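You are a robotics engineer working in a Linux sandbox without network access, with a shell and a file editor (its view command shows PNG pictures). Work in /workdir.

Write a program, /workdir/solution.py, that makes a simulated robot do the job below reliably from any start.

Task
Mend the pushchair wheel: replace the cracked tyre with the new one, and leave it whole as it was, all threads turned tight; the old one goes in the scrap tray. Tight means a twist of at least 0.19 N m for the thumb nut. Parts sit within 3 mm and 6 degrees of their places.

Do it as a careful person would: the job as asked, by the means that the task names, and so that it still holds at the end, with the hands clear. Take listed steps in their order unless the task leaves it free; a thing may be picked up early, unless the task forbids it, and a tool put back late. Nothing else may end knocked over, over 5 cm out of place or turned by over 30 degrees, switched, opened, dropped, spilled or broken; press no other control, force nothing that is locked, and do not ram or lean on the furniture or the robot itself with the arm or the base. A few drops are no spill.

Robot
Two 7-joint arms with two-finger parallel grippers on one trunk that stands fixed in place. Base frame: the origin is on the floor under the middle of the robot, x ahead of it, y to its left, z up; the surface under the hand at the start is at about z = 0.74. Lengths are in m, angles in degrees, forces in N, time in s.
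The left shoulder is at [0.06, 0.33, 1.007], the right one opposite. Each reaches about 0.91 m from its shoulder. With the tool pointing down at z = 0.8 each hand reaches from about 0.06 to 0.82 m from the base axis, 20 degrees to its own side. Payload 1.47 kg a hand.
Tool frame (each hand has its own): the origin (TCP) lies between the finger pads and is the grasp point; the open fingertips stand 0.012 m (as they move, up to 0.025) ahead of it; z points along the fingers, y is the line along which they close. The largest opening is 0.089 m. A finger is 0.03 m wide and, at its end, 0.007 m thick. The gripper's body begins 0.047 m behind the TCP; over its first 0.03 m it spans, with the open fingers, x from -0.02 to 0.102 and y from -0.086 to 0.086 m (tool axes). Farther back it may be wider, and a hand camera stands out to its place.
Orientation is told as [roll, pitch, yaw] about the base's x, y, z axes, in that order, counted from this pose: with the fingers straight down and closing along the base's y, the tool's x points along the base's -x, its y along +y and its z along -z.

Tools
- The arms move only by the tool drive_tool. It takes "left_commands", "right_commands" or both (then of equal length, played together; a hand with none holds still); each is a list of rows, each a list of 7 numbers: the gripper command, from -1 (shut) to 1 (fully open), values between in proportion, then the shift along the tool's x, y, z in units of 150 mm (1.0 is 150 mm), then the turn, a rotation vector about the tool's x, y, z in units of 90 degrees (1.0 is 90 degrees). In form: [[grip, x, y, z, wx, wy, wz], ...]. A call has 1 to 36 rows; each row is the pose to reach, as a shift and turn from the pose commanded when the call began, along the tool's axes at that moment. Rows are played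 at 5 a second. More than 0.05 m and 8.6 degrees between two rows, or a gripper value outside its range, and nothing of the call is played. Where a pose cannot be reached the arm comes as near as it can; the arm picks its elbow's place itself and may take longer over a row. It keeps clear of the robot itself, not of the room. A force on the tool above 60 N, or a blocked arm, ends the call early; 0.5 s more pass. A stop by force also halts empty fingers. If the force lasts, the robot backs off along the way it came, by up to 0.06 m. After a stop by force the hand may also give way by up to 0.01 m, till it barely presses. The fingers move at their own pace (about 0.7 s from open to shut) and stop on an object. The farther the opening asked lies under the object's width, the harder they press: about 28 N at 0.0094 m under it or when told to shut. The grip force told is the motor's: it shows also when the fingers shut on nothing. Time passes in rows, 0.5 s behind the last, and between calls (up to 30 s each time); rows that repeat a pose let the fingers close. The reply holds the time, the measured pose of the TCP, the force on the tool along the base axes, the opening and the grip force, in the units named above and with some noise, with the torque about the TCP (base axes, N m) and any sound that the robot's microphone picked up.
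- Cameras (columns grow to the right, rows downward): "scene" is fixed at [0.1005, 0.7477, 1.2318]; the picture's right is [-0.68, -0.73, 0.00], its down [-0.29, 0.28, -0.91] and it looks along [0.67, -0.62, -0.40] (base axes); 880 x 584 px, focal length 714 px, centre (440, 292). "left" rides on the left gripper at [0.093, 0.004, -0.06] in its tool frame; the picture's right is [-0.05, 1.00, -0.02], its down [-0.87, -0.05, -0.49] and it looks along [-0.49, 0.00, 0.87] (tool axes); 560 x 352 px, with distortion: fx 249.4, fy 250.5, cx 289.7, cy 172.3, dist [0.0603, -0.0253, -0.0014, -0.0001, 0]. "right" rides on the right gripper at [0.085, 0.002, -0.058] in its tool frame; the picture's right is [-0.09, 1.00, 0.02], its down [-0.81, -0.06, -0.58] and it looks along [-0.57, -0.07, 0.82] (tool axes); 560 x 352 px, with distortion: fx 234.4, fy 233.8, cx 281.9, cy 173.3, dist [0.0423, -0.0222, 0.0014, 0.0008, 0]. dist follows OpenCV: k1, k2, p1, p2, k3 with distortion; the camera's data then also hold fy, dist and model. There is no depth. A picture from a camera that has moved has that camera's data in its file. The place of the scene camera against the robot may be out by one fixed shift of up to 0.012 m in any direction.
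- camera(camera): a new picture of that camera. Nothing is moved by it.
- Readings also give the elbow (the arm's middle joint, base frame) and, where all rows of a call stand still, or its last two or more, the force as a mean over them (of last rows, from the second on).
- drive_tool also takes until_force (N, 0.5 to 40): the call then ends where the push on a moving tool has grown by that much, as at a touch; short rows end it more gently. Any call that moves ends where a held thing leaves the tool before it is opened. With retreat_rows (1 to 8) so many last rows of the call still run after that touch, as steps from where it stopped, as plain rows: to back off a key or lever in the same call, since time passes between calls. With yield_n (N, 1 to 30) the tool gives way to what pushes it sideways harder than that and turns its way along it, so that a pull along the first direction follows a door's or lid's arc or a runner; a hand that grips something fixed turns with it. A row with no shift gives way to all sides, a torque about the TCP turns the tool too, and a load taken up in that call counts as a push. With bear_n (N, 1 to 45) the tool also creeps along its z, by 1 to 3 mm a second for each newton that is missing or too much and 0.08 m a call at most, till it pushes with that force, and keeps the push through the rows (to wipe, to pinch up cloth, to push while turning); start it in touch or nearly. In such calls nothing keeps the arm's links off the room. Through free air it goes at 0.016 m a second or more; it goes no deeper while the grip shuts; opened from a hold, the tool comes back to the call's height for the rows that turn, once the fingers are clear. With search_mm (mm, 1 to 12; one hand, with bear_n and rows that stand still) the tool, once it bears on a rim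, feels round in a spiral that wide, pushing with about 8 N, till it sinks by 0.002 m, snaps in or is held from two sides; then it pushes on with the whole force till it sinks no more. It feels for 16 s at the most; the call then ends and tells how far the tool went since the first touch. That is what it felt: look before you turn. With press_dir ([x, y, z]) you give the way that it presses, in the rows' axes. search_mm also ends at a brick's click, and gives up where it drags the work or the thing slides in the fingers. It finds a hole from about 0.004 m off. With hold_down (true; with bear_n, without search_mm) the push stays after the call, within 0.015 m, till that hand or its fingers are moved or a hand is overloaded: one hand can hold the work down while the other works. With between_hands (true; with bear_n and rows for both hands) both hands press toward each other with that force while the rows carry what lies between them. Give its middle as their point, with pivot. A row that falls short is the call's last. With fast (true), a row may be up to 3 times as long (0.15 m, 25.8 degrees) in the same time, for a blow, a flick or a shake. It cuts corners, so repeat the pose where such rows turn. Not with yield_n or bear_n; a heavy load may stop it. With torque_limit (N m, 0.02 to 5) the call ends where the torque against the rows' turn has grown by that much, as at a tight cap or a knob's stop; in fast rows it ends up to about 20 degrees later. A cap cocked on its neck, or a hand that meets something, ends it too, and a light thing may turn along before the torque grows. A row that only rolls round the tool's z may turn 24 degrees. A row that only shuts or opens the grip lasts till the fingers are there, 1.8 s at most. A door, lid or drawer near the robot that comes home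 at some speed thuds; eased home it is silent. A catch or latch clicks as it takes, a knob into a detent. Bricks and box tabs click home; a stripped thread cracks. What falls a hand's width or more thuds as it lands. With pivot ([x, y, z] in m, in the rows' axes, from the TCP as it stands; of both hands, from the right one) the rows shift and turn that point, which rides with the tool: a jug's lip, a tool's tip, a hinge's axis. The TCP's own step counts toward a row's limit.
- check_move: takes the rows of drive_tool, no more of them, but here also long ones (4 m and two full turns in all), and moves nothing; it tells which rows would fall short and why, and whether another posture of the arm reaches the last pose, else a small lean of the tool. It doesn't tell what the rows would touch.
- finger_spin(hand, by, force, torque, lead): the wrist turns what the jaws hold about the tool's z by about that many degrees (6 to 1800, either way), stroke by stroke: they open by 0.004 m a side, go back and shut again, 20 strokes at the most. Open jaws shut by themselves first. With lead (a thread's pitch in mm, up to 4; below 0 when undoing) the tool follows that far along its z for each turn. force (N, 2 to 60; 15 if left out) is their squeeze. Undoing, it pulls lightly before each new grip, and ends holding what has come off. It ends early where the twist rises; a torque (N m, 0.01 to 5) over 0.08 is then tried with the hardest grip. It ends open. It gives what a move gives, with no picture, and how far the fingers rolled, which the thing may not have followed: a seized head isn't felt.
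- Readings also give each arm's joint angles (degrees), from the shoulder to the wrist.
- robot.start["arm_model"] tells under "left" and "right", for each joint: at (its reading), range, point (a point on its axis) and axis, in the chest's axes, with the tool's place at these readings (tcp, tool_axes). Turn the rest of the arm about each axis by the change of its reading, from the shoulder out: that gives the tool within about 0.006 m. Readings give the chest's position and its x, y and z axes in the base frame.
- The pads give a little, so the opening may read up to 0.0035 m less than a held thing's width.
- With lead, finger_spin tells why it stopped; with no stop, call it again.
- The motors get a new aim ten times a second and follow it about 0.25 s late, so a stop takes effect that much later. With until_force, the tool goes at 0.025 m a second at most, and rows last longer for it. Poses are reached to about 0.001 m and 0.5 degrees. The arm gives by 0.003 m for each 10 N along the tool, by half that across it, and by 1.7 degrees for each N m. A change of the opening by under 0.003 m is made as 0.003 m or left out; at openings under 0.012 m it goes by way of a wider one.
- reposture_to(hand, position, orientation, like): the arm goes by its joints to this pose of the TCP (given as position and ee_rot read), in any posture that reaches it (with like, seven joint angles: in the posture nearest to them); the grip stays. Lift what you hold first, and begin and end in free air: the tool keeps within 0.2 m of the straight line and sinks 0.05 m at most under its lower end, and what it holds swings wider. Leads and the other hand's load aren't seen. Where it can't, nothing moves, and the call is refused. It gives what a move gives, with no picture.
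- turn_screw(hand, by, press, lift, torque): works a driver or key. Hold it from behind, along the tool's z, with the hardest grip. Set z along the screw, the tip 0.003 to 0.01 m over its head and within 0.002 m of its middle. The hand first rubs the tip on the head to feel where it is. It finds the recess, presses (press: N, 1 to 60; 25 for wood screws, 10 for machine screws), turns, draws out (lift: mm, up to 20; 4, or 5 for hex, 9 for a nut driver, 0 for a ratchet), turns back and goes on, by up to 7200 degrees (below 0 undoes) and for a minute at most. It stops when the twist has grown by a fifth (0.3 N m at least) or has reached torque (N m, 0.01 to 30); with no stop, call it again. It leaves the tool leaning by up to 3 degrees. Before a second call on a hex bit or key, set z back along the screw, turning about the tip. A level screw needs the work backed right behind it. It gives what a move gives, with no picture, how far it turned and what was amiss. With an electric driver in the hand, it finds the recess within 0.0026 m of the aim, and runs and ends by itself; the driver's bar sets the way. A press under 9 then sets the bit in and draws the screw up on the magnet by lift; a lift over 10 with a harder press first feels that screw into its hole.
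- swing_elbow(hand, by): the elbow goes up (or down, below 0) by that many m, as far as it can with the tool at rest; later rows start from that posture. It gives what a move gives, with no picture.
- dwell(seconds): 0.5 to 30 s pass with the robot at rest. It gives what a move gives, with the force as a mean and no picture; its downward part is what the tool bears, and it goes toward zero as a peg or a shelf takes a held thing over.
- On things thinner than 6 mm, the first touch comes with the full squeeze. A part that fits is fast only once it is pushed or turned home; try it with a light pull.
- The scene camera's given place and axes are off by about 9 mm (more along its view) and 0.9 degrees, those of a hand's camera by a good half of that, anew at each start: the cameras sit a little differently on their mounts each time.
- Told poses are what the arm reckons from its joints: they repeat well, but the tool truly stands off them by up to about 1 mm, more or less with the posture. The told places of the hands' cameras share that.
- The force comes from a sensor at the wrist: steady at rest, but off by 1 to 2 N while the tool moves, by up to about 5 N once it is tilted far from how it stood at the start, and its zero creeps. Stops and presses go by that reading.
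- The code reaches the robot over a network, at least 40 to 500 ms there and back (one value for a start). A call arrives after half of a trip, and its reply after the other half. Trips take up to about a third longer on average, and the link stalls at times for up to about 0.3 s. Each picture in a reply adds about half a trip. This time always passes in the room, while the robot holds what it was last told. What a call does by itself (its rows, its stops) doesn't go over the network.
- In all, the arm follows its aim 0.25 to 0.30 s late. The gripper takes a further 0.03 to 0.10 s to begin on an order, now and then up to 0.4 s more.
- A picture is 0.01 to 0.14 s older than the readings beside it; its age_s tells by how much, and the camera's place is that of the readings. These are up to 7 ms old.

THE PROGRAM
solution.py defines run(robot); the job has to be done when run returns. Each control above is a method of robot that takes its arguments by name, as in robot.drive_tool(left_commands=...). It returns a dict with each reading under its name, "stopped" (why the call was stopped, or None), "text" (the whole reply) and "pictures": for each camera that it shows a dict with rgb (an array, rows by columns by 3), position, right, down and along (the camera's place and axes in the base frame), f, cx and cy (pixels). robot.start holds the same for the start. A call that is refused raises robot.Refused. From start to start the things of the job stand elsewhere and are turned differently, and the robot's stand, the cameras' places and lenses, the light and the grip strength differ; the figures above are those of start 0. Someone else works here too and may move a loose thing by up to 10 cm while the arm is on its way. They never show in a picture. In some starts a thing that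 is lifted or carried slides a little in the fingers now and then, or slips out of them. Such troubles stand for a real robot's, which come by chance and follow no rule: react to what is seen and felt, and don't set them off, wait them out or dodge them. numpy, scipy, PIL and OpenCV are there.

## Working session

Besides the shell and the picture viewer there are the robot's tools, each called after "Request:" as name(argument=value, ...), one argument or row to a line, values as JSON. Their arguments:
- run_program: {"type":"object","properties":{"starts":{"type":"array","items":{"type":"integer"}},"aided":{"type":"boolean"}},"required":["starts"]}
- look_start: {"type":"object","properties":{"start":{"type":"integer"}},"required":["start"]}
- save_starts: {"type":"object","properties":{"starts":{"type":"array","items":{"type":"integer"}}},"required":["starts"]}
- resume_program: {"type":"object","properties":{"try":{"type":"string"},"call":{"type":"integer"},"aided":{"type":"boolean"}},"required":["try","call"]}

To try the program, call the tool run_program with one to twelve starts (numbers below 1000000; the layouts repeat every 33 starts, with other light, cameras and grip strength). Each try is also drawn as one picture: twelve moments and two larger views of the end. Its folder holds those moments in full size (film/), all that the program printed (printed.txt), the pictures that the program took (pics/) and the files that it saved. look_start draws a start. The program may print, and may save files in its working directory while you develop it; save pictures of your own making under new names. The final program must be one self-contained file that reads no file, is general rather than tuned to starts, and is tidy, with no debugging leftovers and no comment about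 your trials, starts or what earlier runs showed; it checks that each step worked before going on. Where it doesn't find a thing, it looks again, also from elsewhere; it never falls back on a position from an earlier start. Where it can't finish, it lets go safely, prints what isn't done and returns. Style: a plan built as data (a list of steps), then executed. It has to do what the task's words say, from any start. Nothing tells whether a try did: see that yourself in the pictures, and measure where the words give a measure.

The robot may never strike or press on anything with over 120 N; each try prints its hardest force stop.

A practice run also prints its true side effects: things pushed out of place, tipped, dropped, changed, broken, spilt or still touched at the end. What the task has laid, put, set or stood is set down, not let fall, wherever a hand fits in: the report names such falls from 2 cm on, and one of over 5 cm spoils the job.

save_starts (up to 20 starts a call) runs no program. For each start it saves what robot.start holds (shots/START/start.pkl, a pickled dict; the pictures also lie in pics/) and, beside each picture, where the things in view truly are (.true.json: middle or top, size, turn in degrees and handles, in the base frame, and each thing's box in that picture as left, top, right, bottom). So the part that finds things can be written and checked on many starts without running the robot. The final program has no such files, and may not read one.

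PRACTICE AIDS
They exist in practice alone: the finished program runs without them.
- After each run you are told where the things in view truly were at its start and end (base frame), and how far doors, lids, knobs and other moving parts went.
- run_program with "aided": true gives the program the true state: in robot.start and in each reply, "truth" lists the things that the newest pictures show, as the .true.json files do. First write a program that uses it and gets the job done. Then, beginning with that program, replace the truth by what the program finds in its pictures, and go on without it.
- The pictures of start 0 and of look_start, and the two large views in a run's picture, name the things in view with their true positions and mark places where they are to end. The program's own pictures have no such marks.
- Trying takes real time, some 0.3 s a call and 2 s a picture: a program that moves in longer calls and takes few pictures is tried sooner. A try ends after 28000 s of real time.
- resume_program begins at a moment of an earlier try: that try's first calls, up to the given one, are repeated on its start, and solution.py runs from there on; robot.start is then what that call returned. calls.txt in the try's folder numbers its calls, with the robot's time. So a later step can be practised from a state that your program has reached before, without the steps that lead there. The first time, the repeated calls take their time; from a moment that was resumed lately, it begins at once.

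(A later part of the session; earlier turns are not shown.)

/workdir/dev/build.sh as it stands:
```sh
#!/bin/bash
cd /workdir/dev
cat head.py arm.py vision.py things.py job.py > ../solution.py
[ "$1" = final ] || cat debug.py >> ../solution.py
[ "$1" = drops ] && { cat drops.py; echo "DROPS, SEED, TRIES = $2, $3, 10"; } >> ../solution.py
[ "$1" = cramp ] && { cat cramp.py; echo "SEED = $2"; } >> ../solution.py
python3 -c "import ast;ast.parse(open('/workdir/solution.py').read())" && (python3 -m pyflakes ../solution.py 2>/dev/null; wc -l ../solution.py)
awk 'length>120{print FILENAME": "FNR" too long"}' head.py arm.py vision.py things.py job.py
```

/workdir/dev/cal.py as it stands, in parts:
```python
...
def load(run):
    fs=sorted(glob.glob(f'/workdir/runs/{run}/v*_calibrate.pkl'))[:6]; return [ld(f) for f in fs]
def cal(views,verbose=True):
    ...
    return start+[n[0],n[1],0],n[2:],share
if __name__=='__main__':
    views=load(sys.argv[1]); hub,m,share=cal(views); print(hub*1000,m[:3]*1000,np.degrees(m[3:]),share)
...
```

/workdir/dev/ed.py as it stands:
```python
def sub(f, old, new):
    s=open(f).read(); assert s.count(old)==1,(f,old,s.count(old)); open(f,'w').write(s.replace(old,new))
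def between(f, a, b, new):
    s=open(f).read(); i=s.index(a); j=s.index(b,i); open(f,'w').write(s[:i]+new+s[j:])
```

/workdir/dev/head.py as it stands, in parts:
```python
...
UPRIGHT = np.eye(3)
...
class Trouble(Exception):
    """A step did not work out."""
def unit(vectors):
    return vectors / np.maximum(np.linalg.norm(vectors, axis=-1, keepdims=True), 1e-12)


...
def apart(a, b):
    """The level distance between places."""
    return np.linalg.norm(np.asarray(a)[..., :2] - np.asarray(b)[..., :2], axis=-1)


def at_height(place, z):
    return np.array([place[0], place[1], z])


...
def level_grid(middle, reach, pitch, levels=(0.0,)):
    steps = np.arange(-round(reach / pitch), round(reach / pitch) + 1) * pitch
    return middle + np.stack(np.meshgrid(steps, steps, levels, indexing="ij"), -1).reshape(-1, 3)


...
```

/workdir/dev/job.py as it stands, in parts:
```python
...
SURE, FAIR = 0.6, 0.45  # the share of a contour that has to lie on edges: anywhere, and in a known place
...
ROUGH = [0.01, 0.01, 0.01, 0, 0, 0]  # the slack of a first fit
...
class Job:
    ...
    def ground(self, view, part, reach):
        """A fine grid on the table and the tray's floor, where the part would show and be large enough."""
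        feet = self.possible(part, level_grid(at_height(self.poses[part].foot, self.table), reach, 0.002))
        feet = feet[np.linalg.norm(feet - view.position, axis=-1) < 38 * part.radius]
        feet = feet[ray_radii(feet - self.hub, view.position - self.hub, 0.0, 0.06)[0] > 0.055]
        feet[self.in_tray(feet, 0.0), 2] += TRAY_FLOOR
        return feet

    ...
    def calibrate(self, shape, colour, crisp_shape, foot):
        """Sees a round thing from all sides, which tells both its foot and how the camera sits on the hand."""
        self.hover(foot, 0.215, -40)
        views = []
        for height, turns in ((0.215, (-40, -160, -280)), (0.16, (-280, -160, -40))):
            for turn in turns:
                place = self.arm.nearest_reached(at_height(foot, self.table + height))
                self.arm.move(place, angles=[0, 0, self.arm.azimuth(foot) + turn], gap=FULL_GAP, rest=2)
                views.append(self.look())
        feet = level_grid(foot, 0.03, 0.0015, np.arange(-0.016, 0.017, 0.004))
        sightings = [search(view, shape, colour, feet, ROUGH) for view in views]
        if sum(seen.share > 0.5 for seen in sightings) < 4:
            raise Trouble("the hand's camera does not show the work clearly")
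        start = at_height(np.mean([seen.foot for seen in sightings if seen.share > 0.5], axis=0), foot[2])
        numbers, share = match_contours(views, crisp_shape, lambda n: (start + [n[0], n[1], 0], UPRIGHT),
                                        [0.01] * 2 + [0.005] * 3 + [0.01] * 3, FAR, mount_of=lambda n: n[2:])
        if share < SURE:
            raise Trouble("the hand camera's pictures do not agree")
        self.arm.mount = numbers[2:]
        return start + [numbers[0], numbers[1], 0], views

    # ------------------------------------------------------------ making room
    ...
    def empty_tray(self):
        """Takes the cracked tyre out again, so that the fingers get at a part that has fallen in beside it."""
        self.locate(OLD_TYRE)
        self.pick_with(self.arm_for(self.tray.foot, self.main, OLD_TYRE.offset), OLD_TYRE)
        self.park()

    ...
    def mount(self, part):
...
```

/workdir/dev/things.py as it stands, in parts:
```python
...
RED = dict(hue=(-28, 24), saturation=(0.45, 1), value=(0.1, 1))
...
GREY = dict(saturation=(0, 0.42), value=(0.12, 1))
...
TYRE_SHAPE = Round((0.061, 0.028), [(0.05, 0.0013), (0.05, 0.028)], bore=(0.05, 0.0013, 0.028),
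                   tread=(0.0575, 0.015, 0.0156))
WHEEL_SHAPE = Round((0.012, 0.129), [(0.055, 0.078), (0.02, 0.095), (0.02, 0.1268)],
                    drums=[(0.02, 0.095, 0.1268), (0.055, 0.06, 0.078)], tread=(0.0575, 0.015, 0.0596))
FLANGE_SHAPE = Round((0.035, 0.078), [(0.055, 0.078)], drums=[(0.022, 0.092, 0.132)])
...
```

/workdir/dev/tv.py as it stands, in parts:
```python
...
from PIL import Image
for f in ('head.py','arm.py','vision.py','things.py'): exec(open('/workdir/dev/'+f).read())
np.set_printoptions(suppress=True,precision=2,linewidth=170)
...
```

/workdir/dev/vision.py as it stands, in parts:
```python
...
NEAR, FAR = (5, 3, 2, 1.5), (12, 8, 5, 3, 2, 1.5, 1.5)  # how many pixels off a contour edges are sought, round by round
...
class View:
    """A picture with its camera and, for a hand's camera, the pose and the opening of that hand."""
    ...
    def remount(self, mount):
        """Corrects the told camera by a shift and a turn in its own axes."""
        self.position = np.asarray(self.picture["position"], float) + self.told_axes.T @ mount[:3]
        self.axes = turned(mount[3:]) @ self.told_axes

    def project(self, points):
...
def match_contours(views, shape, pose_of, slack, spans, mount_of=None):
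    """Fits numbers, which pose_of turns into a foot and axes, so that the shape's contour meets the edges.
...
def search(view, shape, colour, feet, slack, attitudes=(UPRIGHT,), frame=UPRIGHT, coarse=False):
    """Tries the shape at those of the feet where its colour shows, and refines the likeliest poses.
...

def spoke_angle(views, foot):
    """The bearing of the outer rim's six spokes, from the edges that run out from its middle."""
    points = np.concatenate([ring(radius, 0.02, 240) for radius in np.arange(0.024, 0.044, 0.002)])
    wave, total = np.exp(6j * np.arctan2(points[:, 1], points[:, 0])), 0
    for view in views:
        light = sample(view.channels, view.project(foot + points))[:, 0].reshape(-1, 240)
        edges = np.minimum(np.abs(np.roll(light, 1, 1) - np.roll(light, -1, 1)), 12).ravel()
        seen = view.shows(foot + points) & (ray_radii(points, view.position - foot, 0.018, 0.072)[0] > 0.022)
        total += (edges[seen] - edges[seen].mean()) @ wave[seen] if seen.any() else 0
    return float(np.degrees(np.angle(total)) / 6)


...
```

View /tmp/c.png

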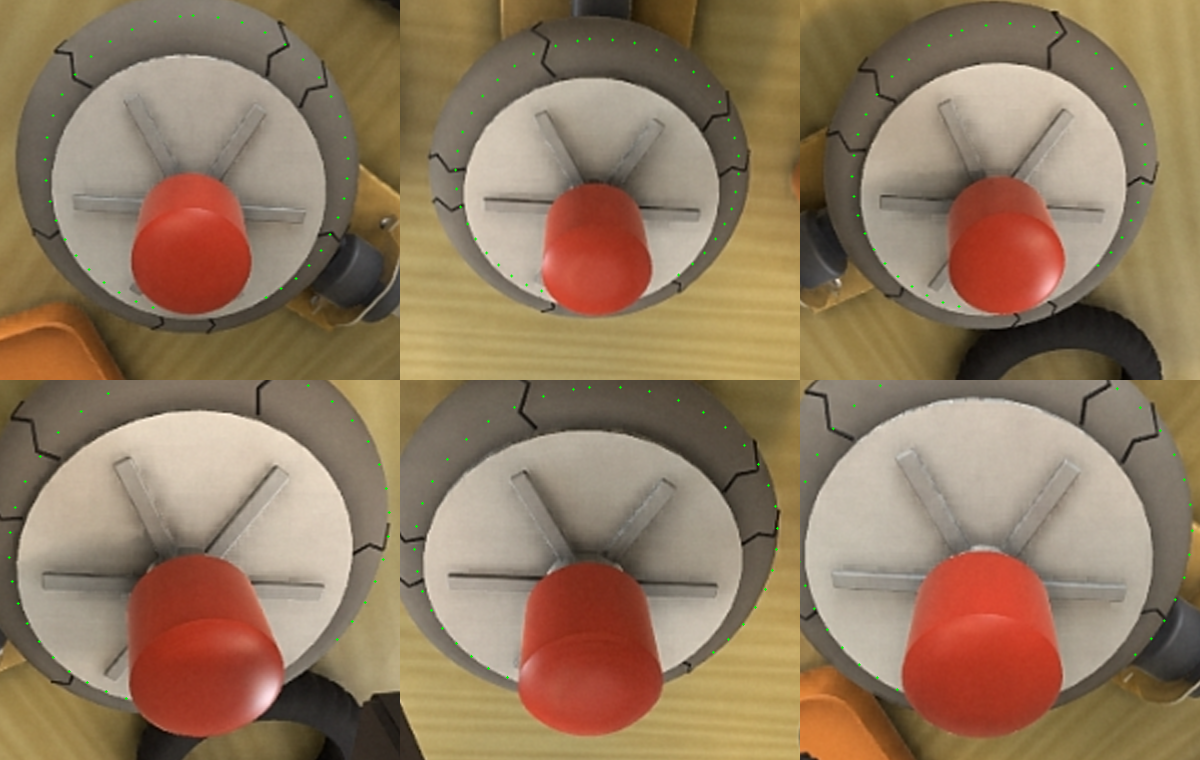

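```bash
cd /workdir/dev && nproc && python3 - <<'E'
from ed import *
sub('job.py','''        feet = level_grid(foot, 0.03, 0.0015, np.arange(-0.016, 0.017, 0.004))
        sightings = [search(view, shape, colour, feet, ROUGH) for view in views]
        if sum(seen.share > 0.5 for seen in sightings) < 4:
            raise Trouble("the hand's camera does not show the work clearly")
        start = at_height(np.mean([seen.foot for seen in sightings if seen.share > 0.5], axis=0), foot[2])
        numbers, share = match_contours(views, crisp_shape, lambda n: (start + [n[0], n[1], 0], UPRIGHT),
                                        [0.01] * 2 + [0.005] * 3 + [0.01] * 3, FAR, mount_of=lambda n: n[2:])
        if share < SURE:
            raise Trouble("the hand camera's pictures do not agree")
        self.arm.mount = numbers[2:]
        return start + [numbers[0], numbers[1], 0], views
''','''        foot, self.arm.mount = fit_mount(views, shape, colour, crisp_shape, foot)
        return foot, views
''')
sub('vision.py','def spoke_angle(','''def fit_mount(views, shape, colour, crisp_shape, foot):
    """The foot of a thing of known height, and the camera's mount, that make views from all sides agree."""
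    feet = level_grid(foot, 0.06, 0.0015, np.arange(-0.032, 0.033, 0.004))
    sightings = [(view, search(view, shape, colour, feet, ROUGH)) for view in views]
    equations = [np.column_stack([UPRIGHT[:, :2], -view.told_axes.T, seen.foot - foot - view.shift])
                 for view, seen in sightings if seen.share > 0.5]
    if len(equations) < 4:
        raise Trouble("the hand's camera does not show the work clearly")
    rough = np.linalg.lstsq(*np.hsplit(np.vstack(equations), [5]), rcond=None)[0].ravel()

    def pose_of(numbers):
        return foot + [*(rough[:2] + numbers[:2]), 0], UPRIGHT

    def mount_of(numbers):
        return numbers[2:] + [*rough[2:], 0, 0, 0]

    fine, share = match_contours(views, crisp_shape, pose_of, [0.01] * 5 + [0.015] * 3, FAR[1:], mount_of)
    if share < SURE:
        raise Trouble("the hand camera's pictures do not agree")
    return pose_of(fine)[0], mount_of(fine)


def spoke_angle(''')
sub('vision.py','''        self.position = np.asarray(self.picture["position"], float) + self.told_axes.T @ mount[:3]
''','''        self.shift = self.told_axes.T @ mount[:3]
        self.position = self.picture["position"] + self.shift
''')
E
cat tv.py; cat > cal2.py <<'E'
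from cal import *
import re, multiprocessing as mp
cv2.setNumThreads(1)
def perturb(v,m):
    p=dict(v.picture); v.remount(m); p['position']=v.position; p['right'],p['down'],p['along']=v.axes
    w=View(p,v.hand); w.d=v.d; return w
def one(run):
    views=load(run)
    if len(views)<6: return None
    for v in views: v.remount(np.zeros(6))
    h0,m0,s0=cal(views,False); t=time.process_time()
    for v in views: v.remount(np.zeros(6))
    try: h,m=fit_mount(views,WHEEL_SHAPE,RED,FLANGE_SHAPE,views[0].d['hub'])
    except Trouble as e: return run,str(e)
    t=time.process_time()-t
    rng=np.random.default_rng(hash(run)%1000); e=np.r_[unit(rng.normal(size=3))*0.022,unit(rng.normal(size=3))*np.radians(2)]
    vs=[perturb(perturb(v,m),e) for v in views]
    try:
        h2,m2=fit_mount(vs,WHEEL_SHAPE,RED,FLANGE_SHAPE,views[0].d['hub']+[*e[:2],0])
        a,b=views[3],vs[3]; a.remount(m); b.remount(m2); P=a.hand[0]+a.hand[1]@[0,0,0.025]
        r=(apart(h,h2)*1000, np.linalg.norm(a.project(P)-b.project(P))/2)
    except Trouble as x: r=(99,99)
    a=views[3]; P=a.hand[0]+a.hand[1]@[0,0,0.025]; a.remount(m); p1=a.project(P); a.remount(m0)
    return run,[s0,apart(h,h0)*1000,np.linalg.norm(a.project(P)-p1)/2,*r,t,*(m[:3]*1000),*np.degrees(m[3:])]
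if __name__=='__main__':
    runs={re.sub('.*start','',d):d.split('/')[-1] for d in sorted(glob.glob('/workdir/runs/0[34]*')) if glob.glob(d+'/v*_calibrate.pkl')}
    R=[r for r in mp.Pool(4).map(one,list(runs.values())) if r]
    print(len(R),[r for r in R if isinstance(r[1],str)])
    R=[r for r in R if not isinstance(r[1],str)]; A=np.array([r[1] for r in R]); np.set_printoptions(suppress=True,precision=2,linewidth=200)
    print('oldshare dhub dtcp | pert dhub dtcp | t | mount'); print(np.percentile(A,[0,10,50,90,100],axis=0)); print(A.std(0))
    for r in R:
        if r[1][1]>0.3 or r[1][3]>0.3 or r[1][4]>0.6: print(r[0],np.array(r[1]))
E
OMP_NUM_THREADS=1 OPENBLAS_NUM_THREADS=1 timeout 570 python3 cal2.py
```

```text
2
import pickle,glob,json,sys
from PIL import Image
for f in ('head.py','arm.py','vision.py','things.py'): exec(open('/workdir/dev/'+f).read())
np.set_printoptions(suppress=True,precision=2,linewidth=170)
def ld(f,mount=np.zeros(6)):
    d=pickle.load(open(f,'rb')); v=View(d['pic'],(d['place'],d['axes'],d['gap']) if d['cam']!='scene' else None,mount); v.d=d; return v
def draw(v,shape,foot,axes,sc=4,pad=14,size=None):
    p,_=shape.contour((v.position-foot)@axes); P=foot+p@axes.T; s=v.shows(P); px=v.project(P)
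    H,W=v.rgb.shape[:2]
    lo=np.clip(px.min(0)-pad,0,[W-9,H-9]).astype(int); hi=np.clip(px.max(0)+pad,lo+8,[W,H]).astype(int)
    if size: sc=size/max(hi-lo)
    im=cv2.resize(v.rgb[lo[1]:hi[1],lo[0]:hi[0]],None,fx=sc,fy=sc,interpolation=cv2.INTER_CUBIC)
    im=np.clip(im*min(2.5,230/np.percentile(im,99)),0,255).astype(np.uint8)
    for q,k in zip(px,s):
        q=(q-lo+0.5)*sc-0.5; cv2.circle(im,(int(round(q[0])),int(round(q[1]))),1,(0,255,0) if k else (0,0,255),-1)
    return im
def sheet(ims,cols,size,out='/tmp/m.png'):
    W=np.zeros((size*((len(ims)+cols-1)//cols),size*cols,3),np.uint8)
    for i,im in enumerate(ims):
        im=im[:size,:size]; W[size*(i//cols):size*(i//cols)+im.shape[0],size*(i%cols):size*(i%cols)+im.shape[1]]=im
    Image.fromarray(W).save(out)
57 []
oldshare dhub dtcp | pert dhub dtcp | t | mount
[[  0.37   0.     0.     0.     0.     0.91  -7.08  -7.5  -15.28  -0.72  -0.54  -0.41]
 [  0.96   0.     0.01   0.02   0.03   1.28  -3.6   -5.28  -6.57  -0.52  -0.28  -0.18]
 [  0.98   0.     0.02   0.09   0.05   1.75   0.42  -0.71  -0.18  -0.08   0.11   0.07]
 [  1.     0.02   0.04   0.22   0.11   2.84   4.46   3.23   9.59   0.25   0.45   0.27]
 [  1.     1.88   8.19  99.    99.     7.09   7.54   7.21  13.28   0.61   0.68   0.45]]
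[ 0.08  0.25  1.07 25.27 25.27  0.89  3.28  3.39  6.04  0.3   0.29  0.19]
031_start75 [ 0.97  0.    0.03 99.   99.    1.52  0.58 -1.45 -0.18  0.61  0.23  0.14]
032_start91 [ 1.    0.    0.02 99.   99.    1.61  3.43  3.04  2.13 -0.63  0.04  0.06]
035_start38 [ 0.99  0.    0.03 99.   99.    2.24 -2.98 -5.17  8.73 -0.24 -0.35 -0.2 ]
035_start42 [ 0.93  0.03  0.01  0.33  0.02  1.68 -7.08 -0.1   8.33 -0.25  0.13  0.25]
041_start142 [  0.37   1.88   8.19   0.14   0.04   1.16   4.49  -4.71 -15.28  -0.27   0.54   0.42]
041_start143 [ 1.    0.01  0.03 99.   99.    1.16  0.44  4.79 -0.06 -0.32  0.39  0.11]
```

```bash
cd /workdir/dev && sed -i 's/\[0.015\] \* 3, FAR\[1:\], mount_of/[0.015] * 3, FAR, mount_of/' vision.py && cat > cal3.py <<'E'
from cal2 import *
def go(a):
    run,k=a
    fs=sorted(glob.glob(f'/workdir/runs/{run}/v*_calibrate.pkl'))[6*k:6*k+6]
    if len(fs)<6: return None
    views=[ld(f) for f in fs]; d=views[0].d
    args=(WHEEL_SHAPE,RED,FLANGE_SHAPE) if k==0 else (TYRE_SHAPE,GREY,TYRE_SHAPE)
    foot=d['hub'] if k==0 else d['poses']['cracked tyre'][1]
    if k and apart(foot,d['place'])>0.08: return None
    try: h,m=fit_mount(views,*args,foot)
    except Trouble as x: return run,k,'plain',str(x)
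    rng=np.random.default_rng(int(re.sub('.*start','',run))); e=np.r_[unit(rng.normal(size=3)*[1,1,2])*0.022,unit(rng.normal(size=3))*np.radians(1.3)]
    vs=[perturb(perturb(v,m),e) for v in views]
    try: h2,m2=fit_mount(vs,*args,foot+[*e[:2],0])
    except Trouble as x: return run,k,(e*1000).round(),str(x)
    a,b=views[3],vs[3]; a.remount(m); b.remount(m2); P=a.hand[0]+a.hand[1]@[0,0,0.025]
    return run,k,apart(h,h2)*1000,np.linalg.norm(a.project(P)-b.project(P))/2,apart(h,foot)*1000
runs={re.sub('.*start','',d):d.split('/')[-1] for d in sorted(glob.glob('/workdir/runs/0[34]*')) if glob.glob(d+'/v*_calibrate.pkl')}
R=[r for r in mp.Pool(2).map(go,[(r,k) for r in runs.values() for k in (0,1)]) if r]
print([r for r in R if isinstance(r[3],str)])
for k in (0,1):
    A=np.array([r[2:] for r in R if r[1]==k and not isinstance(r[3],str)]); print(k,len(A),np.percentile(A,[50,90,100],axis=0).T)
E
OMP_NUM_THREADS=1 OPENBLAS_NUM_THREADS=1 timeout 570 python3 cal3.py
```

```text
multiprocessing.pool.RemoteTraceback: 
"""
Traceback (most recent call last):
  File "/workdir/dev/cal3.py", line 8, in go
    foot=d['hub'] if k==0 else d['poses']['cracked tyre'][1]
                               ~~~~~~~~~~^^^^^^^^^^^^^^^^
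KeyError: 'cracked tyre'
"""

The above exception was the direct cause of the following exception:

Traceback (most recent call last):
  File "/workdir/dev/cal3.py", line 19, in <module>
    R=[r for r in mp.Pool(2).map(go,[(r,k) for r in runs.values() for k in (0,1)]) if r]
                  ~~~~~~~~~~~~~~^^^^^^^^^^^^^^^^^^^^^^^^^^^^^^^^^^^^^^^^^^^^^^^^^^
KeyError: 'cracked tyre'
```

```bash
cd /workdir/dev && sed -i "s/^    args=(WHEEL_SHAPE/    if k and 'cracked tyre' not in d['poses']: return None\n    args=(WHEEL_SHAPE/" cal3.py && ./build.sh && OMP_NUM_THREADS=1 OPENBLAS_NUM_THREADS=1 timeout 570 python3 cal3.py
```

```text
1684 ../solution.py
[]
0 57 [[ 0.05  0.11  0.15]
 [ 0.04  0.06  0.19]
 [ 3.92  9.09 13.65]]
1 7 [[0.01 0.01 0.01]
 [0.12 0.15 0.15]
 [0.88 1.22 1.33]]
```

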